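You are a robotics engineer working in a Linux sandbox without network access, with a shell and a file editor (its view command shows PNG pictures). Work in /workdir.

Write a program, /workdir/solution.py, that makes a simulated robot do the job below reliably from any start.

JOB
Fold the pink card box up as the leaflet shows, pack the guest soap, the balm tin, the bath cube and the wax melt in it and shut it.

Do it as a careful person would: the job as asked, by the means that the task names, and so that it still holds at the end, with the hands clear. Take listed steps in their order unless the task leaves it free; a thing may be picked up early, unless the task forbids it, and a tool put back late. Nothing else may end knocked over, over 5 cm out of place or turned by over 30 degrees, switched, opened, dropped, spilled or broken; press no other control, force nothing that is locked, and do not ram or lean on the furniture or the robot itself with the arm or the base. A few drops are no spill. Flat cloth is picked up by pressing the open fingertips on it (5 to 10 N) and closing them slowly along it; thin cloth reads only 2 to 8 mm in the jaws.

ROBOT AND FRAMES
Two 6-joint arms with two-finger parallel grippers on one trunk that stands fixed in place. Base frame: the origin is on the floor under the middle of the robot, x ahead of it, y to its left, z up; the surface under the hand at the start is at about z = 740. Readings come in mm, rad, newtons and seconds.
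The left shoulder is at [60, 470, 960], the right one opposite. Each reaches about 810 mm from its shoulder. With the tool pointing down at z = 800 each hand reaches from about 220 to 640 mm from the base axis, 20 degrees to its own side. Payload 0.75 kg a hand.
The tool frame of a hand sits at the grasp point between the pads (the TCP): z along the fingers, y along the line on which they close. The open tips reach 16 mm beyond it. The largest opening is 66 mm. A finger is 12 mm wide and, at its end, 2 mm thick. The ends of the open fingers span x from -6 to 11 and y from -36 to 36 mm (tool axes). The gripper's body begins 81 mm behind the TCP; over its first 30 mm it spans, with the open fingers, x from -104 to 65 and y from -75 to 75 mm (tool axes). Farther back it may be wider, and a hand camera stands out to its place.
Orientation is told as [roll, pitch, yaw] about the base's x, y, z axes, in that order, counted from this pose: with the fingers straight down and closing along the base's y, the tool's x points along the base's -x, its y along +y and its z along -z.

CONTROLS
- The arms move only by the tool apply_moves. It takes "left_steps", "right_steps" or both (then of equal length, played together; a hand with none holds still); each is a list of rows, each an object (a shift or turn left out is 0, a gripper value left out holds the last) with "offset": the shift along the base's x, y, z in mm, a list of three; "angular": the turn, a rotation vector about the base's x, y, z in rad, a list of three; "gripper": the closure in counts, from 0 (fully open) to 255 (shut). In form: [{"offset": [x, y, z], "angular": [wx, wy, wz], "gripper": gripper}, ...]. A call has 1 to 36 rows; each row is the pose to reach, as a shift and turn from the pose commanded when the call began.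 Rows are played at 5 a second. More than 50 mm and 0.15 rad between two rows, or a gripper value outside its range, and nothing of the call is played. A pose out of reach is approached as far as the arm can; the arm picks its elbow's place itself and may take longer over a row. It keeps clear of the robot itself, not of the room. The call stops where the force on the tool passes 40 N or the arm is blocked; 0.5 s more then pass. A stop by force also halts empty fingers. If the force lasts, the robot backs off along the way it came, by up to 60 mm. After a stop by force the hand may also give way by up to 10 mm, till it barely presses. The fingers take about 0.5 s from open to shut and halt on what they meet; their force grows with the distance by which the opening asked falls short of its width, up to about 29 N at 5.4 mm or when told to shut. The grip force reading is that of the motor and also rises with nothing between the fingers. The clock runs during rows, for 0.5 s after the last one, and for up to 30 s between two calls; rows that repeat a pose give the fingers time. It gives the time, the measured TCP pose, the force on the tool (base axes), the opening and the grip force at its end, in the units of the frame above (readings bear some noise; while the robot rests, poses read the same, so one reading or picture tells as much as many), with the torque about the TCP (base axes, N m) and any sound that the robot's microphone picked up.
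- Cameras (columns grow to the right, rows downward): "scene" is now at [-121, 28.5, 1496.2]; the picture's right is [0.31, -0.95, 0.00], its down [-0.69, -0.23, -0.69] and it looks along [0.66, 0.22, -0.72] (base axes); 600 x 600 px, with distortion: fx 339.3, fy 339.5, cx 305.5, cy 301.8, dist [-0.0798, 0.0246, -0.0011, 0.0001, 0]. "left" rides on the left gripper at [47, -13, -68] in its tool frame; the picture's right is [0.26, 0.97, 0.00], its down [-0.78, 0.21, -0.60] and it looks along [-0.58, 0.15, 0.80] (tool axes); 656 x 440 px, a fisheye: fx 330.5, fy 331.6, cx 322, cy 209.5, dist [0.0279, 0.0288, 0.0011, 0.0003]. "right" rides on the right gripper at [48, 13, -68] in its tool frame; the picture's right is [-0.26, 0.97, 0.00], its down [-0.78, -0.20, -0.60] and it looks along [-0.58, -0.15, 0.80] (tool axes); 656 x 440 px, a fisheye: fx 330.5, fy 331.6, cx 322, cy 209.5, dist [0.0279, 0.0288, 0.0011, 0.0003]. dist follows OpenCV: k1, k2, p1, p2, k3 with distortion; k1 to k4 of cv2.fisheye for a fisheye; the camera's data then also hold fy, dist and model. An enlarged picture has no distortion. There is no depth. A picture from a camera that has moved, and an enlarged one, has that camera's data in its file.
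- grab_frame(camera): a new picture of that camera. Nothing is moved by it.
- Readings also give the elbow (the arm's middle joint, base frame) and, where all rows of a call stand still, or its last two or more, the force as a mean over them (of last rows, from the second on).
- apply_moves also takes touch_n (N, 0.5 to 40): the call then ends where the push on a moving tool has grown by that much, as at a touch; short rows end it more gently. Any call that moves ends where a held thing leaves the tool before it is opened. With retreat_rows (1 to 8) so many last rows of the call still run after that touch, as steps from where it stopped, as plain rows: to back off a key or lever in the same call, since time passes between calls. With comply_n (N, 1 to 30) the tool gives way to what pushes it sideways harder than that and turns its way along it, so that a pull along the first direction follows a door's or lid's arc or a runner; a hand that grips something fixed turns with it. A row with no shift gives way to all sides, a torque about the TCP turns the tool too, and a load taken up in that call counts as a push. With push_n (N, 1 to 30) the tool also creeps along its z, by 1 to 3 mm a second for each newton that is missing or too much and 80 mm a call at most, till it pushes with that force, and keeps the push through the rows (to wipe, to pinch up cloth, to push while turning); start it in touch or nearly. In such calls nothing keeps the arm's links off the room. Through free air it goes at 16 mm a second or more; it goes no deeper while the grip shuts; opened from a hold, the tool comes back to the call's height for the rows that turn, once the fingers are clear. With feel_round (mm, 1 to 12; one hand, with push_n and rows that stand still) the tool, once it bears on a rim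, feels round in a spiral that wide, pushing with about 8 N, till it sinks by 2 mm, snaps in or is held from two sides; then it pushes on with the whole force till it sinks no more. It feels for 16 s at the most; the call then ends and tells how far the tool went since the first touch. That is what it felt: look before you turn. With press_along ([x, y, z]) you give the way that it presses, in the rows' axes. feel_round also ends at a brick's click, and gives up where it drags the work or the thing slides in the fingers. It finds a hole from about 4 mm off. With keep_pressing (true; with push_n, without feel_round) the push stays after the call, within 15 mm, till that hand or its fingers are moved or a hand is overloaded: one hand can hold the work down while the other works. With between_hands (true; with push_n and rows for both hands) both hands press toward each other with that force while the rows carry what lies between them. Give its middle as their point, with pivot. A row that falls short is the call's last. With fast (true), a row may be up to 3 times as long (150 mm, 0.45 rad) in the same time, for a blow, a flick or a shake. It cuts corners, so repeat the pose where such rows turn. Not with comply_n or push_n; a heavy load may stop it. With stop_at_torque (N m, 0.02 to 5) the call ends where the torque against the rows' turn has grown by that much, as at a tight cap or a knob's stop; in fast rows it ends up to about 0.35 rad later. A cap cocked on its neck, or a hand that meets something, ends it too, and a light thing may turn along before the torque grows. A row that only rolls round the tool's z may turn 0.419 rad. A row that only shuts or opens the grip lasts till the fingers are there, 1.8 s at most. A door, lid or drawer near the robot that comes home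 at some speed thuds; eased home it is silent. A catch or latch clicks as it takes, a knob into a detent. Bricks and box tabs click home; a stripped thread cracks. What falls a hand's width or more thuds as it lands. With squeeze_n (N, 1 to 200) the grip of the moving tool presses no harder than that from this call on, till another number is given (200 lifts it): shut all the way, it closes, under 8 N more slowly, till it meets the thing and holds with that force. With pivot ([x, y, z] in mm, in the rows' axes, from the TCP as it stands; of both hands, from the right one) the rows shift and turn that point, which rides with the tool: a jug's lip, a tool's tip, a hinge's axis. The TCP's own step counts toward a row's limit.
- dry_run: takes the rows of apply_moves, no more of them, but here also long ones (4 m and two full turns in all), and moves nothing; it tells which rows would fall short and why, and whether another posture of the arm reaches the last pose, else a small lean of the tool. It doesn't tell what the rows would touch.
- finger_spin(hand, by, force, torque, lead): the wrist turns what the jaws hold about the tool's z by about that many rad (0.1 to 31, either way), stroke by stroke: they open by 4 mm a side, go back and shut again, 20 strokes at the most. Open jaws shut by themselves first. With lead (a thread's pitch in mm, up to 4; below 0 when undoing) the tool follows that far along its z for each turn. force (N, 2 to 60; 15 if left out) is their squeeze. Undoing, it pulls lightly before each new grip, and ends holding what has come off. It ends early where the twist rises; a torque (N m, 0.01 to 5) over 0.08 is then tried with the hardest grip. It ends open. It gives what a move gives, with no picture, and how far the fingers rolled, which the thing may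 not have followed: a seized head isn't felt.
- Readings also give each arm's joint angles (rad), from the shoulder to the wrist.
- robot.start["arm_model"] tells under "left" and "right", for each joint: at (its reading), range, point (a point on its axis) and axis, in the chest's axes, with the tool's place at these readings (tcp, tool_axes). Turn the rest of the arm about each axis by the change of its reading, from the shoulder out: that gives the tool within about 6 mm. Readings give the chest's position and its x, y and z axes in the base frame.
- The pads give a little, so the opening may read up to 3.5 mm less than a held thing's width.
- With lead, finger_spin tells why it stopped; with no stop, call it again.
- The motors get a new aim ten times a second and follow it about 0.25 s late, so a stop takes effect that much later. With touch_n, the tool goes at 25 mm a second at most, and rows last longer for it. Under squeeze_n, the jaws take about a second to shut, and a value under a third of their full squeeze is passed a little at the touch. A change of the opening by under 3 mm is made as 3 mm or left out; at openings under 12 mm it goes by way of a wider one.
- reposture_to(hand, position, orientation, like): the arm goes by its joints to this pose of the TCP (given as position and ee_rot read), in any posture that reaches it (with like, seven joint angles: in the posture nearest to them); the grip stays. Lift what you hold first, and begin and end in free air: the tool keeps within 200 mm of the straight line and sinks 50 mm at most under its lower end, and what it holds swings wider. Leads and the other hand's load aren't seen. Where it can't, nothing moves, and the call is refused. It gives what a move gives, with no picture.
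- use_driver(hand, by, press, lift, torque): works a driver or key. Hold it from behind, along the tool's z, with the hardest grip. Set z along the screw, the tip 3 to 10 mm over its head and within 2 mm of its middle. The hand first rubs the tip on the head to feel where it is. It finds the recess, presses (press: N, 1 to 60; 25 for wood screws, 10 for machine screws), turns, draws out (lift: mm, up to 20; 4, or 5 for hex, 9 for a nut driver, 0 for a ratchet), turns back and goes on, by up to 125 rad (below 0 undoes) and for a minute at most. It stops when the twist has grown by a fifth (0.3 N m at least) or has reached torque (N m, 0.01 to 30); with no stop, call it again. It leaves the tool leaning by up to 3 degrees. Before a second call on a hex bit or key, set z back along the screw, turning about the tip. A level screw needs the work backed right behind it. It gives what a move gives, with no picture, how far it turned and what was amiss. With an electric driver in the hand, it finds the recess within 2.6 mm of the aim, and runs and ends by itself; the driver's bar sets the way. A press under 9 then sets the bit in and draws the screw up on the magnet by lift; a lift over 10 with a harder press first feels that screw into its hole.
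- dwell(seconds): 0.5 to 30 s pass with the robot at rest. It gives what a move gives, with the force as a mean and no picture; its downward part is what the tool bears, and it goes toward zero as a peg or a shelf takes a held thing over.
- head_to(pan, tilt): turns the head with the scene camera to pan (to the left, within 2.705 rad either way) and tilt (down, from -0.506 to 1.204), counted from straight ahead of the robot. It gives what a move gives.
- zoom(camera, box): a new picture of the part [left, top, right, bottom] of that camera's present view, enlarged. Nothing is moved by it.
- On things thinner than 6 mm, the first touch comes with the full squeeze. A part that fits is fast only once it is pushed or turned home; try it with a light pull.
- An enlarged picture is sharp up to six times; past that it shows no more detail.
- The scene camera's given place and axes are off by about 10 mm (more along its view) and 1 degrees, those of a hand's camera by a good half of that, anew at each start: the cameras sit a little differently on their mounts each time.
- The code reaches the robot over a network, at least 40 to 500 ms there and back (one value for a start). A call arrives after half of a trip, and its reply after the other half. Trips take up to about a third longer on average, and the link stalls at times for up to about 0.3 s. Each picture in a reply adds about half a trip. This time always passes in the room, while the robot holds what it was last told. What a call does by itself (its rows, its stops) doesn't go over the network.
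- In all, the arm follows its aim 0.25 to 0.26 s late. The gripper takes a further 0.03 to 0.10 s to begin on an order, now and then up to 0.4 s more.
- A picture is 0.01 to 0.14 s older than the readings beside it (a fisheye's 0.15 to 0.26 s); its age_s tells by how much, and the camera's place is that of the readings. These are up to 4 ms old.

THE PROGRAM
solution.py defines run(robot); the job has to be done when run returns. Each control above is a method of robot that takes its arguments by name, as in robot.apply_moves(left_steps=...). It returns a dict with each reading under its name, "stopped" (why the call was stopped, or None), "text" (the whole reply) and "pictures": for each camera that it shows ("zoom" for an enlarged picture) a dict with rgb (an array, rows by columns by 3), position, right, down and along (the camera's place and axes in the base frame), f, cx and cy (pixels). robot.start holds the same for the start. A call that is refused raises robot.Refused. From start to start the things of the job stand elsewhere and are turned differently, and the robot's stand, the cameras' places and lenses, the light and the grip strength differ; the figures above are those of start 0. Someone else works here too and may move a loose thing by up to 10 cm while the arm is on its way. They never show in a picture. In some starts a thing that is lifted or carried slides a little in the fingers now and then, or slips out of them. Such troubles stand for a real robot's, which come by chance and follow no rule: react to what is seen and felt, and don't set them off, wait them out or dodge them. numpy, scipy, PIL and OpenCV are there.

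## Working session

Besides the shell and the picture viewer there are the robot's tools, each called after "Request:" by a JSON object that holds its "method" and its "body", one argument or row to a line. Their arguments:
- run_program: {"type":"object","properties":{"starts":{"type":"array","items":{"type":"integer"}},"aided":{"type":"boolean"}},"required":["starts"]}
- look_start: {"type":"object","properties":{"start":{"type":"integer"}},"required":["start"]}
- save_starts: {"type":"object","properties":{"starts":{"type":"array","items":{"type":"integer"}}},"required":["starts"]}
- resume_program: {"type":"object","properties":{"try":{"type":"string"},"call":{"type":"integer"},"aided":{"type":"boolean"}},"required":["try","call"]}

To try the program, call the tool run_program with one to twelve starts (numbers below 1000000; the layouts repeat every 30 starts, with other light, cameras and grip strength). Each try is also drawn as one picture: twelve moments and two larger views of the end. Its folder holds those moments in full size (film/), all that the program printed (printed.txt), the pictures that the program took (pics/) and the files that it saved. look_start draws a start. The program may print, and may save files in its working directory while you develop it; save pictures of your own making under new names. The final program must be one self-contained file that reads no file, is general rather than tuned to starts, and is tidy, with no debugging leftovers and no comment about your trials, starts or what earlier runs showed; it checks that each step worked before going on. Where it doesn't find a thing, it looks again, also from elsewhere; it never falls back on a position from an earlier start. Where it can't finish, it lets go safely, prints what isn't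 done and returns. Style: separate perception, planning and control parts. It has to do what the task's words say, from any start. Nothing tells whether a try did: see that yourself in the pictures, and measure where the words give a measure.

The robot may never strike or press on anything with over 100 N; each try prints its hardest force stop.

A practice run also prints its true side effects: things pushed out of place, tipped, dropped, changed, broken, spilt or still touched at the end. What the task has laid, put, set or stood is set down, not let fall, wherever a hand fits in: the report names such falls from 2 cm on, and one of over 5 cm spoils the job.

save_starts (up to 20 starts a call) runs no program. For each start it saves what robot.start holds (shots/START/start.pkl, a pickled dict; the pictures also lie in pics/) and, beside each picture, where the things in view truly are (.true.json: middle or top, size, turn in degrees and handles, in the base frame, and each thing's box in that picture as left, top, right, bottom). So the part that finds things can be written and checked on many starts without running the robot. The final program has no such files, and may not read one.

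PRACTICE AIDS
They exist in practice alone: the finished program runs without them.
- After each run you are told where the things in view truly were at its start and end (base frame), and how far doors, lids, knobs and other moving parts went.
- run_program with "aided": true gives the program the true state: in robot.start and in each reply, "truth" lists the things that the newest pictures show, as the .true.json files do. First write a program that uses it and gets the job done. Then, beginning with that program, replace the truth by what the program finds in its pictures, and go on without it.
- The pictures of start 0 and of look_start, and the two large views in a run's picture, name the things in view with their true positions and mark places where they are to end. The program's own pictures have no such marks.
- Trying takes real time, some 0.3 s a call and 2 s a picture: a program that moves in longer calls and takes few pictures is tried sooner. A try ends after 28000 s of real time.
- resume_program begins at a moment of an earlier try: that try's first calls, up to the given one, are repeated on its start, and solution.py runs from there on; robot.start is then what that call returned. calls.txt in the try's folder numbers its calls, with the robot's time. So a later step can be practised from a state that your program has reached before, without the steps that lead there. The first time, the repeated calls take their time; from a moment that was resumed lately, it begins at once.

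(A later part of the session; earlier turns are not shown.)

```bash
cd /workdir; cat plan.py; ls runs | tail -30
```

```text
from carton import *
'## Planning: the shape of the hand, and poses on the carton'
PAD_MIDDLE=2.
'# The edge and the top of the plate that the arms stand on.'
PLATE_X,PLATE_Z=176.,843.
BODY=np.vstack([box_points(*spans) for spans in (((-22,20),(-77,77),(-102,-77)),((-43,12),(-22,22),(-150,-90)),((-120,-62),(-25,25),(-145,-98)),((38,65),(-15,15),(-97,-60)),((-43,25),(-36,36),(-215,-145)))])
def finger_shape(heights,count):
    """Points on the pad and the back of a finger, which tapers over its last 66 mm."""
    taper=np.minimum(heights/66,1)
    return np.array([(x,y,TIP-height) for height,t in zip(heights,taper) for x in np.linspace(-5-25*t,7+20*t,count) for y in (6.5*t,2+25*t)])
FINGER=finger_shape(np.linspace(0,89,12),3)
FINE_FINGER=finger_shape(np.linspace(0,59.4,41),9)
def finger_points(pose,finger,shape=FINE_FINGER): return (shape+[0,pose[2]/2,0])*[1,finger,1]@pose[1].T+pose[0]
def hand_points(pose,without_tips=0):
    shape=FINGER[FINGER[:,2]<=TIP-without_tips]
    return np.vstack([finger_points(pose,1,shape),finger_points(pose,-1,shape),BODY@pose[1].T+pose[0]])
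def off_plate(points):
    ahead,above=points[...,0]-PLATE_X,points[...,2]-PLATE_Z
    return np.where(np.minimum(ahead,above)>0,np.hypot(ahead,above),np.maximum(ahead,above))
def berth(position,R,opening):
    """How far a commanded pose is from being refused: the robot keeps balls round the hand off its plate."""
    balls=np.array([(0,side*y,z,radius) for y,z,radius in ((opening/2,3,15),(opening/2,-50,32),(63,-95,21)) for side in (1,-1)])
    return min((off_plate(balls[:,:3]@R.T+position)-balls[:,3]).min(),off_plate(BODY@R.T+position).min()+3)
def leaning(lean,azimuth,yaw):
    """Tool axes with the wrist leaning toward the azimuth."""
    return spin(lean,(-sin(azimuth),cos(azimuth),0))@spin(yaw)@DOWNWARD
PARKED={'left':(np.array([320,430,950.]),leaning(10,90,0)),'right':(np.array([330,-450,930.]),leaning(15,-90,0))}
def fingertip_at(point,R,opening=0,finger=0): return point-R@[PAD_MIDDLE,finger*opening/2,TIP],R,opening
def touching(point,R):
    """The shut fingertips rest on a level surface at this point."""
    lowest=min(R[2]@[x-PAD_MIDDLE,y,0] for x in (-6,10) for y in (-2,2))
    return fingertip_at(point-lowest*UP,R)
def carried(pose,old,new):
    """The pose that goes along with a carton that is moved."""
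    R=new.axes@old.axes.T
    return new.centre+R@(pose[0]-old.centre),R@pose[1],pose[2]
def gap(carton,name,points,beyond=0):
    """How far the points stay off the panel's outer face."""
    local=carton.local(name,points); outline=np.array(PANELS[name][3])
    over=((local[:,:2]>=outline.min(0)-beyond)&(local[:,:2]<=outline.max(0)+beyond)).all(1)
    return -HALF_CARD-local[over,2].max() if over.any() else np.inf
def pushing(carton,name,place,R,opening=0,finger=0,off=0):
    """A finger (both, if 0) bears on the panel's outer face."""
    pose=fingertip_at(carton.at(name,place),R,opening,finger)
    points=np.vstack([finger_points(pose,each) for each in ([finger] if finger else [-1,1])])
    return shifted(pose,(gap(carton,name,points)-off)*carton.normal(name))
def pinching(carton,name,place,pointing,flip):
    """The jaws lie on both faces of a panel and point as nearly as they can in the given way."""
    normal=carton.normal(name)
    return fingertip_at(carton.at(name,place),tool(pointing-normal*(pointing@normal),flip*normal))
def from_front(carton,slope,lean,flip):
    """Tool axes that point back and down, closing in the plane of the lid's swing."""
    return tool(carton.axes@[tan(lean),-cos(slope),-sin(slope)],flip*carton.axes@[0,-sin(slope),cos(slope)])
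def viewing(target,yaw,dip,bank):
    """The hand's camera looks at the target."""
    R=spin(yaw)@turn(np.radians([bank,dip,0]))@DOWNWARD
    return target-R@([47,0,-68]+235*unit([-0.45,0,0.89])),R,OPEN
def gripping(foot,height,yaw,lean,flip,opening):
    """On a treat that stands on this point; the wrist leans toward the yaw and the jaws close across it."""
    along=spin(yaw)[:,0]
    return fingertip_at(foot+(0.3*height+7*sin(lean))*UP,tool(-tan(lean)*along-UP,flip*cross(along,UP)),opening)
'## Planning: the strokes that bend the creases'
'# Card springs back, so each crease is bent well past the angle at which it is to rest.'
class Fork:
    """The jaws slide over the lifted edge of a panel, take it by its faces and turn it."""
    WIDTHS={'far side':51.2,'near side':51.2,'flap':41.9,'inner wall':48.8}
    def __init__(s,name,along,start,lean,flip):
        s.name,s.along,s.start,s.lean,s.flip=name,along,start,lean,flip; s.depth=32
    def bent(s,carton,angle):
        if s.name=='inner wall': return carton.bent_to(FRONT,angle*np.array([0.3,0.35,0.35]))
        return carton.bent({s.name:angle})
    def axes(s,carton):
        """Out from the crease, along it and across the card."""
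        x,y=PANELS[s.name][2]
        return np.array([[x,y,0],[-y,x,0],UP])@carton.frame(s.name)[0].T
    def edge(s,carton): return carton.at(s.name,on_panel(s.name,s.WIDTHS[s.name],s.along))
    def pose(s,carton,opening=0,across=0):
        out,along,normal=s.axes(carton); R=tool(-cos(s.lean)*out-sin(s.lean)*along,s.flip*normal)
        return fingertip_at(s.edge(carton)-s.depth*out+across*normal+UP,R,opening)
    def measure_depth(s,carton,pose):
        """The card may have slid away from the closing jaws."""
        s.depth=np.clip(s.depth+(s.pose(carton)[0]-pose[0])@s.axes(carton)[0],15,36)
    def arc(s,carton,first,last,step=12): return [s.pose(s.bent(carton,angle)) for angle in sweep(first,last,step)]
    def approach(s,carton):
        """With open jaws, till the lower finger lies under the edge: closely, if the blank is lifted for it."""
        bent=s.bent(carton.tilted(0),s.start); slope=s.axes(bent)[0]; spare=2 if carton.angles['base']>2 else 12
        pose=shifted(s.pose(bent,OPEN,OPEN/2-spare),s.edge(carton)-s.edge(bent)-UP)
        lowest=min(finger_points(pose,finger)[:,2].min() for finger in (1,-1))
        pose=shifted(pose,max(0,TABLE+1.5-lowest)/slope[2]*slope); out=(s.depth*cos(s.start)+10)*unit(slope*[1,1,0])
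        return [shifted(pose,out+40*UP),shifted(pose,out),pose]
'# Keys: the three creases of the front, and loads back and down.'
FRONT_CREASING=[(16,18,18,0,0),(50,14,14,3,-3),(16,40,14,11,4),(12,70,14,11,4),(0,98,14,12,12),(0,98,14,12,12),(58,45,4,3,-2),(58,45,4,3,-2),(28,48,4,0,0)]
def scoop_stroke(carton,slant):
    """A pad lifts the flap's edge, by friction while it lies flat and from below once it stands off the table.

    The first pose lies beside the edge."""
    edge=[*on_panel('flap',41.9,-30)[:2],-HALF_CARD]; inward=carton.axes[:,1]
    height=carton.at('flap',edge)[2]-TABLE; back,lid,flap=carton.angles_of(BACK) if height>=7 else (0,0,0)
    tilts,depth,push,down=((5,5),0,12,4*UP) if height<7 else ((slant,30),min(12,height-1),8,0*UP)
    def pose(rise):
        lifted=carton.bent_to(BACK,(back+(12-back)*np.tanh(rise/16),lid+rise,flap)); tilt=np.interp(rise,[0,16],tilts)
        R=tool(sin(tilt)*inward-cos(tilt)*UP,inward)
        return fingertip_at(lifted.at('flap',edge)+depth*R[:,2],R,OPEN,-1)
    rises=(60-lid)*np.linspace(0,1,11)**1.4; beside=shifted(pose(0),-(9+depth*tilts[0]/30)*inward)
    loads=np.outer(np.interp(rises,[0,20],[push,12]),inward)
    return [beside,*map(pose,rises)],[-down,loads[0]-down,*loads[1:]]
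def side_stroke(carton,name,lean,swing,roll):
    """The shut fingertips press a raised side over onto the base."""
    R=leaning(lean,carton.yaw+swing,carton.yaw+roll); angles=sweep(min(carton.angles[name],95),159)
    def pose(angle,off=0): return pushing(carton.bent({name:angle}),name,[PANELS[name][2][0]*np.interp(angle,[50,100],[144,136.5]),25,0],R,off=off)
    loads=[np.interp(angle,[angles[0],100,135,150],[0,8,10,21])*carton.bent({name:angle}).normal(name) for angle in angles]
    return [pose(angles[0],10)]+[pose(angle) for angle in angles],loads
def ear_stroke(carton,name,last,out,pointing,flip):
    """The jaws take an ear from above and swing it round.

    A front ear is got over the slot by leaning its side out, a back ear over the lid's corner by a pull upward.
    Keys: ear, side, rise of the hand and load upward."""
    side=PANELS[name][0]; place=[PANELS[side][2][0]*131.5,PANELS[name][2][1]*(78.2+out),0]
    first,upright=carton.angles[name],min(carton.angles[side],89); leant=min(upright-4,80)
    keys=[(first,upright,0,0)]
    if 'front' in name: keys+=[(max(first,55),leant,2,0),(110,leant,2,0)]
    elif first<20: keys+=[(first+5,upright,4,7),(25,upright,4,7),(50,upright,2,0)]
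    keys+=[(last,upright,2,0),(last,upright,2,0),(last-50,upright,2,0)]; states=keys[:1]+through(keys,13)
    path=[shifted(pinching(carton.bent_to((name,side),state),name,place,pointing,flip),state[2]*UP) for state in states]
    return path,[state[3]*UP for state in states]
def stand_stroke(carton,lean,flip):
    """The shut fingertips get under the front wall's upper edge and stand the wall up against the ears."""
    R=from_front(carton,52,lean,flip); angles=sweep(max(carton.angles['front wall'],16),90,10)
    def pose(angle):
        out=51-np.interp(angle,[18,60],[9,15])*cos(73-angle)
        return pushing(carton.bent({'front wall':angle}),'front wall',on_panel('front wall',out,-20),R)
    path=[pose(angle) for angle in angles]
    return [shifted(path[0],14*carton.axes[:,1]),*path],[0*UP]+[np.interp(angle,[angles[0],50,90],[0,-9,-13])*carton.axes[:,1] for angle in angles]
def roll_stroke(carton,lean,flip):
    """The fingers stand the front wall up, curl the rest over the ears and close on the double wall.

    Before the curl the inner finger eases off, so that ears that it has dragged inward spring back.
    A front that is curled already is stood up by the outer finger from the start.
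    Keys: three creases, tilt of the hand, slack of the outer finger, loads back and down, the inner finger's place."""
    now=carton.angles_of(FRONT)
    keys=np.array([(*now,42,60,0,0,26),(58,70,8,44,25,6,3,26),(72,76,9,48,0,9,4,28),(88,74,9,46,0,12,2,31),(89,56,6,52,0,12,0,38),(89,85,14,24,0,8,8,38),(89,92,25,8,1,4,10,40),(89,95,45,-4,1,1,10,41),(89,95,60,-8,1,0,9,41),(90,75,105,-8,-6,-3,3,40)])
    keys[1:-1,:3]=np.maximum(keys[1:-1,:3],np.minimum(now,(90,95,60)))
    if now[2]>35: keys[1:-1,4]=0
    def pose(state,off=0):
        bent=carton.bent_to(FRONT,state); tilt,slack=state[3:5]; R=from_front(carton,90-tilt,lean,-flip); closing=-flip*R[:,1]
        wide=pushing(bent,'inner wall',on_panel('inner wall',state[7]),R,OPEN,-flip,off)
        spare=gap(bent,'front wall',finger_points(wide,flip),np.interp(tilt,[-8,5],[4,150]))-slack
        too_low=(TABLE+9-finger_points(wide,flip)[:,2].min())/max(0.3,closing[2])
        spare=np.clip(max(spare/max(0.3,closing@bent.normal('front wall')),too_low),0,OPEN)
        return shifted(wide,closing*spare/2,OPEN-spare)
    states=[a+(b-a)*t for a,b in zip(keys,keys[1:]) for t in shares(2)]
    return [pose(keys[0],10)]+[pose(state) for state in states],[carton.axes@[0,-state[5],-state[6]] for state in states]
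def rocking(carton,grip):
    """A grip on the double wall, with the wrist leaning out and then in."""
    along,ahead=carton.axes.T[:2]; closing,pointing=grip[1].T[1:]
    upright=tool(pointing-ahead*(pointing@ahead),np.sign(closing@ahead)*ahead)
    return [fingertip_at(grip[0]+grip[1]@[PAD_MIDDLE,0,TIP],spin(tilt,along)@upright) for tilt in (-6,6)]
def pull_stroke(carton,with_flap,slack,lean,flip):
    """The jaws take the flap and crease the lid and the back wall by a pull; then they may fold the flap.

    Keys: back wall, lid, flap, and loads ahead and up."""
    back,lid,flap=carton.angles_of(BACK); fork=Fork('flap',0,0,lean,flip)
    keys=[(back,max(lid,45-back-flap),flap,0,0),(18,52,slack,2,6),(45,40,slack,1,8),(72,24,slack,1,9)]
    keys+=[(30,68,slack,1,-4),(20,14,114,0,0),(28,20,73,0,0)] if with_flap else [(32,28,slack,0,0)]
    start=carton.bent_to(BACK,keys[0]); states=through(keys,12)
    ready=shifted(fork.pose(start,OPEN,OPEN/2-5),fork.edge(carton)-fork.edge(start))
    return [ready]+[fork.pose(carton.bent_to(BACK,state)) for state in [keys[0]]+states],[carton.axes@[0,*state[3:]] for state in states]
def wing_stroke(carton,name,whole,lean,flip):
    """The jaws take a wing by its end and turn it; then they may lay the lid on the table and press the wing over.

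    Keys: the lid's rise (%), wing, roll and lean of the hand, opening, and loads inward and down."""
    sign=PANELS[name][2][0]; place=[sign*122,-244.6,0]; back,lid,now=carton.angles_of([*BACK[:2],name])
    lift=max(0,54-back-lid) if back+lid>30 else 0; lid+=lift
    def pose(state):
        rise,angle,roll,slant,opening=state[:5]
        bent=carton.bent({'back wall':back*max(0,0.013*rise-0.3),'lid':lid*rise/100,name:angle}); axes=bent.bent({name:roll}).frame(name)[0]
        R=tool(axes@[-sign*sin(slant),cos(slant),0],flip*axes[:,2])
        return pushing(bent,name,place,R,opening,-flip) if opening else fingertip_at(bent.at(name,place),R)
    keys=[(100,now,now,lean,0,0,0),(100,95,95,lean,0,0,0)]
    if whole: keys+=[(0,105,105,100,0,0,4),(0,120,120,103,0,1,6),(0,125,112,103,12,4,10),(0,135,102,100,24,4,13),(0,148,95,97,30,3,15),(0,162,92,95,30,3,20),(0,125,90,95,30,0,0),(0,92,90,95,34,0,0)]
    else: keys+=[(100,115,115,lean,0,0,0),(100,62,62,lean,0,0,0)]
    states=through(keys,14); lifted=carton.bent({'lid':lid})
    ready=shifted(pose(keys[0]),carton.at(name,place)-lifted.at(name,place)+min(13,2*lift)*lifted.normal(name),44)
    return [ready]+[pose(state) for state in [keys[0]]+states],[carton.axes@[-sign*state[5],0,-state[6]] for state in states]
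def swing_stroke(carton,lean,roll):
    """The shut fingertips push low on the lid till it hangs over the box.

    Keys: back wall, lid, slope of the hand, and loads ahead and up."""
    keys=[(*carton.angles_of(BACK[:2]),20,0,0),(45,38,22,4,1),(77,42,26,5,-1),(89,47,30,6,-3),(89,63,35,4,-5)]
    def pose(state,off=0):
        level,down=cos(state[2]),sin(state[2])
        R=tool(carton.axes@[sin(lean)*level,cos(lean)*level,-down],carton.axes@[0,down,level])@spin(roll)
        return pushing(carton.bent_to(BACK[:2],state),'lid',on_panel('lid',72,-45*np.radians(lean)),R,off=off)
    states=through(keys,8)
    return [pose(keys[0],6)]+[pose(state) for state in states],[carton.axes@[0,*state[3:]] for state in states]
def tuck_stroke(carton,lean,flip):
    """One finger folds the flap in and then meets the front wall, while the other presses the lid down flush.

    The first finger only keeps its hold on the flap if the wrist is steady and the other finger stays off the lid.
    Keys: back wall, lid, flap or slope of the hand, and loads back and down."""
    folds=[(*carton.angles_of(BACK),0,2),(88,66,66,3,2),(88,66,88,6,2),(88,66,106,8,2),(88,74,106,7,3),(88,80,104,7,4)]
    folds=folds[:1]+through(folds,6); presses=through([(88,80,52,4,4),(88,81,75,0,5),(88,84,90,0,5),(88,92,92,0,8)],4)
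    def folding(state): return pushing(carton.bent_to(BACK,state),'flap',on_panel('flap',np.interp(state[2],[66,100],[32,30])),from_front(carton,52,lean,flip),38,-flip)
    def pressing(state): return pushing(carton.bent_to(BACK[:2],state),'lid',on_panel('lid',120),from_front(carton,state[2],lean,flip),38,flip)
    return [*map(folding,folds),*map(pressing,presses)],[carton.axes@[0,-back,-down] for *_,back,down in folds+presses]
'## Planning: the choice of stations, postures and routes'
FLIPS=(1,-1)
ROLLS=(0,90,180,270)
LIFTS=(0,30,60,100,150)
SLOTS={'guest soap':(-40,-37),'balm tin':(40,-34),'bath cube':(40,29),'wax melt':(-40,32)}
def front_station(room):
    """Where the left hand reaches the sides and the front, between the robot, the tray and the leaflet."""
    yaw=35 if room.edge>275 else 30; ahead,left,_=Carton((0,0),yaw).surface().max(0)
    return Carton((min(max(room.edge+100,375),room.leaflet-ahead-4),min(-40,room.tray_right-left-9)),yaw)
def back_station(room):
    """Where the right hand reaches the back wall, the wings and the flap."""
    return Carton((410,min(0,room.tray_right-150)),-22)
class Planner:
    """Chooses among the ways to hold the hand the one that keeps best clear."""
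    def __init__(s,arms): s.arms=arms; s.obstacles=np.zeros((0,3)); s.latest={}; s.refused=Counter()
    def margin(s,hand,poses,tree,floor,weight):
        """The least room on the way, with the hand bearing down with this weight."""
        arm=s.arms[hand]; postures=[arm.joints_for(pose) for pose in poses]
        if np.abs(np.diff(postures,axis=0)).max()>2: return -100
        worst=min(30,150*min(map(arm.chain.room,postures)))
        for pose,q in zip(poses,postures):
            if worst<=floor: break
            points=hand_points(pose,without_tips=20); nearest=tree.query(points,distance_upper_bound=40)[0].min()
            plate=min(off_plate(points).min(),1.5*berth(*arm.chain.command(q,-weight*UP),pose[2]))
            worst=min(worst,2*plate,2.5*(points[-len(BODY):,2].min()-TABLE-3),1.5*(nearest-4))
        return worst
    def best(s,hand,options,poses_for,cost,avoid=(),weight=0):
        """The option whose poses keep farthest from joint limits and obstacles, less its cost."""
        tree=cKDTree(np.vstack([s.obstacles,hand_points(s.arms[OTHER[hand]].goal()),*avoid])); top,chosen=-np.inf,None
        for price,option in sorted((cost(*option)+12*s.refused[hand,option],option) for option in options):
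            floor=max(top+price,-3)
            if floor>=30: break
            margin=s.margin(hand,poses_for(*option),tree,floor,weight)
            if margin>floor: top,chosen=margin-price,option
        if chosen is None: raise Setback(f'the {hand} hand has no room')
        log('  plan',hand,chosen,'margin %.0f'%(top+cost(*chosen)))
        s.latest[hand]=chosen
        return chosen
    def shun_latest(s): s.refused.update(s.latest.items())
    def route(s,hand,end,carton,other_pose):
        """How far to rise before a free move and to come down after it, so that the hand keeps clear."""
        arm=s.arms[hand]; start=arm.goal(); tree=cKDTree(np.vstack([s.obstacles,hand_points(other_pose)])); top,chosen=-np.inf,None
        for lifts in sorted(product(LIFTS,LIFTS),key=sum):
            first,last=(arm.joints_for(shifted(pose,lift*UP)) for pose,lift in zip((start,end),lifts))
            if any(lift and arm.chain.room(q)<0.05 for lift,q in zip(lifts,(first,last))): continue
            postures=np.linspace(first,last,int(np.abs(last-first).max()/0.15)+8)
            opening=max(start[2],end[2]); points=np.stack([hand_points((*arm.true_pose(q),opening))[::2] for q in postures])
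            nearest=np.min([carton.distance(points),tree.query(points,distance_upper_bound=40)[0],points[...,2]-TABLE,off_plate(points)+15],0)
            from_ends=np.minimum(*(np.linalg.norm(points-points[i],axis=2) for i in (0,-1)))
            berths=[berth(*arm.chain.command(q,0*UP),opening) for q in postures]
            score=min((nearest-np.minimum(22,8+0.25*from_ends)).min(),min(berths)-4)
            if score>top: top,chosen=score,lifts
            if top>0: break
        if top<-4: log('  !! route',hand,chosen,round(top))
        return chosen
    def tour(s,hand,blank):
        """Poses from which the hand's camera sees the blank, in postures that differ as much as they can."""
        arm=s.arms[hand]; tree=cKDTree(s.obstacles); middle=15 if hand=='left' else -135; poses=[]
        for yaw,dip,bank,x,y in product(range(-180,180,30),(-10,10,30),(-30,0,30),(-60,40),(-60,60)):
            pose=viewing(blank.at('base',[x,middle+y,0]),yaw,dip,bank); points=hand_points(pose)
            if arm.room_at(pose)>0.2 and points[:,0].min()>PLATE_X-20 and points[:,2].min()>TABLE+70 and tree.query(points,distance_upper_bound=70)[0].min()>60: poses.append(pose)
        postures=np.array([arm.joints_for(pose) for pose in poses]); chosen=[postures[:,5].argmax()]
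        for _ in range(9): chosen.append(np.linalg.norm(postures[:,None]-postures[chosen],axis=2).min(1).argmax())
        return [poses[i] for i in sorted(chosen[:6],key=lambda i:postures[i,5])+chosen[6:]]
    def overlook(s,place,carton):
        """A pose from which the left hand's camera sees the table round this place."""
        def pose(yaw,dip): return viewing(place+40*UP,yaw,dip,0)
        return pose(*s.best('left',product(range(-90,91,30),(10,25)),lambda *option:[pose(*option)]*2,lambda yaw,dip:-0.1*dip,[carton.surface()]))
    def press(s,hand,spots,weight,avoid=(),headroom=70,then=lambda pose:[]):
        """A pose for the shut fingertips on one of the spots, the first ones preferred."""
        outward=90 if hand=='left' else -90
        def pose(i,lean,swing,roll): return touching(spots[i]+HALF_CARD*UP,leaning(lean,outward+swing,outward+swing+roll))
        options=[option for option in product(range(len(spots)),(0,20,30,38,46),(-60,-30,0,30,60),ROLLS) if option[1] or not option[2]]
        return pose(*s.best(hand,options,lambda *option:[pose(*option),shifted(pose(*option),headroom*UP),*then(pose(*option))],lambda i,lean,*_:2*i+0.09*lean,avoid,weight))
    def slide(s,blank,goal,edge):
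        """How far toward the goal the blank can be dragged at once, and where the fingertips press for it."""
        ahead=[(60,160),(0,110),(70,110),(50,45)] if sum(blank.angles_of(FRONT))<15 else [(0,45),(0,20),(40,20)]
        behind=[(0,-305),(60,-270),(70,-200)] if blank.angles['lid']<6 else [(30,-118),(0,-118)]
        def pose(hand,places,stops):
            spots=[spot for spot in blank.at('base',[(*place,0) for place in places]) if spot[0]>edge+15]
            return s.press(hand,spots,13,[blank.raised_parts()],then=lambda pose:[carried(pose,blank,stop) for stop in stops])
        for share in (1,0.6,0.3):
            stops=[blank.toward(goal,t*share*48/max(40,abs(wrap(goal.yaw-blank.yaw)))) for t in shares(5)]
            with suppress(Setback): return stops[-1],{hand:pose(hand,places,stops) for hand,places in zip(HANDS,(ahead,behind))}
        raise Setback('the hands have no room to drag the blank')
    def fork(s,hand,carton,name,alongs,starts,last,later=()):
        """A grip on the lifted edge that can turn the panel to its last angle and on into the later states."""
        def poses(*option):
            fork=Fork(name,*option)
            return fork.approach(carton)+fork.arc(carton.tilted(0),fork.start,last,25)+[fork.pose(state) for state in later]
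        return Fork(name,*s.best(hand,product(alongs,starts,range(-35,36,7),FLIPS),poses,lambda along,start,lean,flip:0.14*abs(lean)+0.35*start))
    def stroke(s,hand,make,options,cost,entry=lambda pose:[],way_out=0):
        """The best of the strokes that make gives for these options."""
        def poses(*option):
            path=make(*option)[0]
            return entry(path[0])+path[::2]+[backed(path[-1],way_out)]
        return make(*s.best(hand,options,poses,cost))
    def scoop(s,carton):
        return s.stroke('right',partial(scoop_stroke,carton),product((30,20,12,5)),lambda slant:-0.4*slant)
    def side(s,carton,name):
        return s.stroke('left',partial(side_stroke,carton,name),product((10,20),(90,60,30),range(0,360,30)),lambda lean,swing,roll:0.17*lean-0.05*swing)
    def ear(s,hand,carton,name,last):
        away=unit((carton.at(name,on_panel(name,0))-s.arms[hand].chain.shoulder)*[1,1,0])
        def make(out,lean,swing,flip): return ear_stroke(carton,name,last,out,tan(lean)*spin(swing)@away-UP,flip)
        options=product((45,34,25),(0,10,20,30),range(-160,161,40),FLIPS)
        return s.stroke(hand,make,options,lambda out,lean,swing,flip:0.26*lean+0.02*abs(swing)-0.5*(out-45),lambda pose:[backed(pose,45,30),opened(pose,30)])
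    def stand(s,carton):
        return s.stroke('left',partial(stand_stroke,carton),product((-20,-10,0,10,20),FLIPS),lambda lean,flip:0.35*abs(lean),lambda pose:[backed(pose,35)])
    def roll(s,carton):
        return s.stroke('left',partial(roll_stroke,carton),product((-20,-10,0,10,20),FLIPS),lambda lean,flip:0.35*abs(lean),lambda pose:[shifted(pose,70*UP)])
    def wall_grip(s,carton,goal):
        """A pinch on the locked front wall that can take the box to the goal."""
        def pose(lean,flip): return pinching(carton,'front wall',[0,103.5,3.5],carton.axes@[tan(lean),0,-1],flip)
        return pose(*s.best('left',product((0,-15,15),FLIPS),lambda *option:[pose(*option),carried(pose(*option),carton,goal)],lambda lean,flip:0.17*abs(lean)))
    def pull(s,carton,with_flap):
        options=product((0,10,20,30),(-30,-15,0,15,30),FLIPS)
        return s.stroke('right',partial(pull_stroke,carton,with_flap),options,lambda slack,lean,flip:0.17*abs(lean)+0.2*abs(slack-carton.angles['flap']),way_out=45)
    def wing(s,carton,name,whole):
        leans=(18,25,35) if sum(carton.angles_of(BACK[:2]))>30 else (60,80,100)
        return s.stroke('right',partial(wing_stroke,carton,name,whole),product(leans,FLIPS),lambda lean,flip:-0.1*lean,lambda pose:[backed(pose,45)])
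    def swing(s,carton):
        def cost(lean,roll): return 0.17*abs(lean)-3*min(12,carton.distance(hand_points(swing_stroke(carton,lean,roll)[0][0],30)).min())
        return s.stroke('right',partial(swing_stroke,carton),product((-45,-30,-15),(240,270,300)),cost)
    def tuck(s,carton):
        """A pose that holds the front wall down, and the lean and flip with which that hand then tucks the flap."""
        def holding(*way): return touching(carton.at('base',[0,78,53]),from_front(carton,42,*way))
        hanging=carton.bent_to(BACK,(88,55,55))
        way=s.best('left',product((-15,0,15),FLIPS),lambda *way:[holding(*way)]+tuck_stroke(hanging,*way)[0][::2],lambda lean,flip:0.17*abs(lean))
        return holding(*way),way
    def transfer(s,carton,name,treats):
        """The poses at which a treat is picked up and put down in its slot."""
        *sides,height=TREATS[name]; foot,yaw=treats[name]; slot=carton.at('base',[*SLOTS[name],HALF_CARD])
        others=[place+box_points(*[(-side/2,side/2) for side in TREATS[other][:2]],(0,TREATS[other][2]),6)@spin(angle).T for other,(place,angle) in treats.items() if other!=name]
        tree=cKDTree(np.vstack([carton.surface(),*others]))
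        def poses(turned,facing,lean,flip):
            width=sides[0 if turned%180==90 else 1]
            return gripping(foot,height,yaw+turned,lean,flip,min(OPEN,width+22)),gripping(slot,height,carton.yaw+facing,lean,flip,width+10)
        def cost(turned,facing,lean,flip):
            pick,put=poses(turned,facing,lean,flip); tips=np.vstack([finger_points(pose,finger) for pose in (pick,put) for finger in FLIPS])
            return 0.4*lean+put[2]/2-4*min(6,tree.query(tips)[0].min())
        turns=[turned for turned in range(0,360,30 if name=='balm tin' else 90) if turned%180!=90 or sides[0]<52]
        options=product(turns,(90,180),(0,10,20),FLIPS)
        return poses(*s.best('left',options,lambda *option:[shifted(pose,rise*UP) for pose in poses(*option) for rise in (0,70)],cost,[tree.data]))
111_start177
112_start157
113_start157
114_start188
115_start181
115_start182
115_start183
115_start186
115_start187
115_start189
115_start192
115_start196
115_start197
115_start203
115_start205
115_start209
116_start210
116_start212
116_start214
116_start217
116_start221
116_start224
116_start228
116_start231
116_start232
116_start234
116_start236
116_start238
117_start217
117_start224
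```

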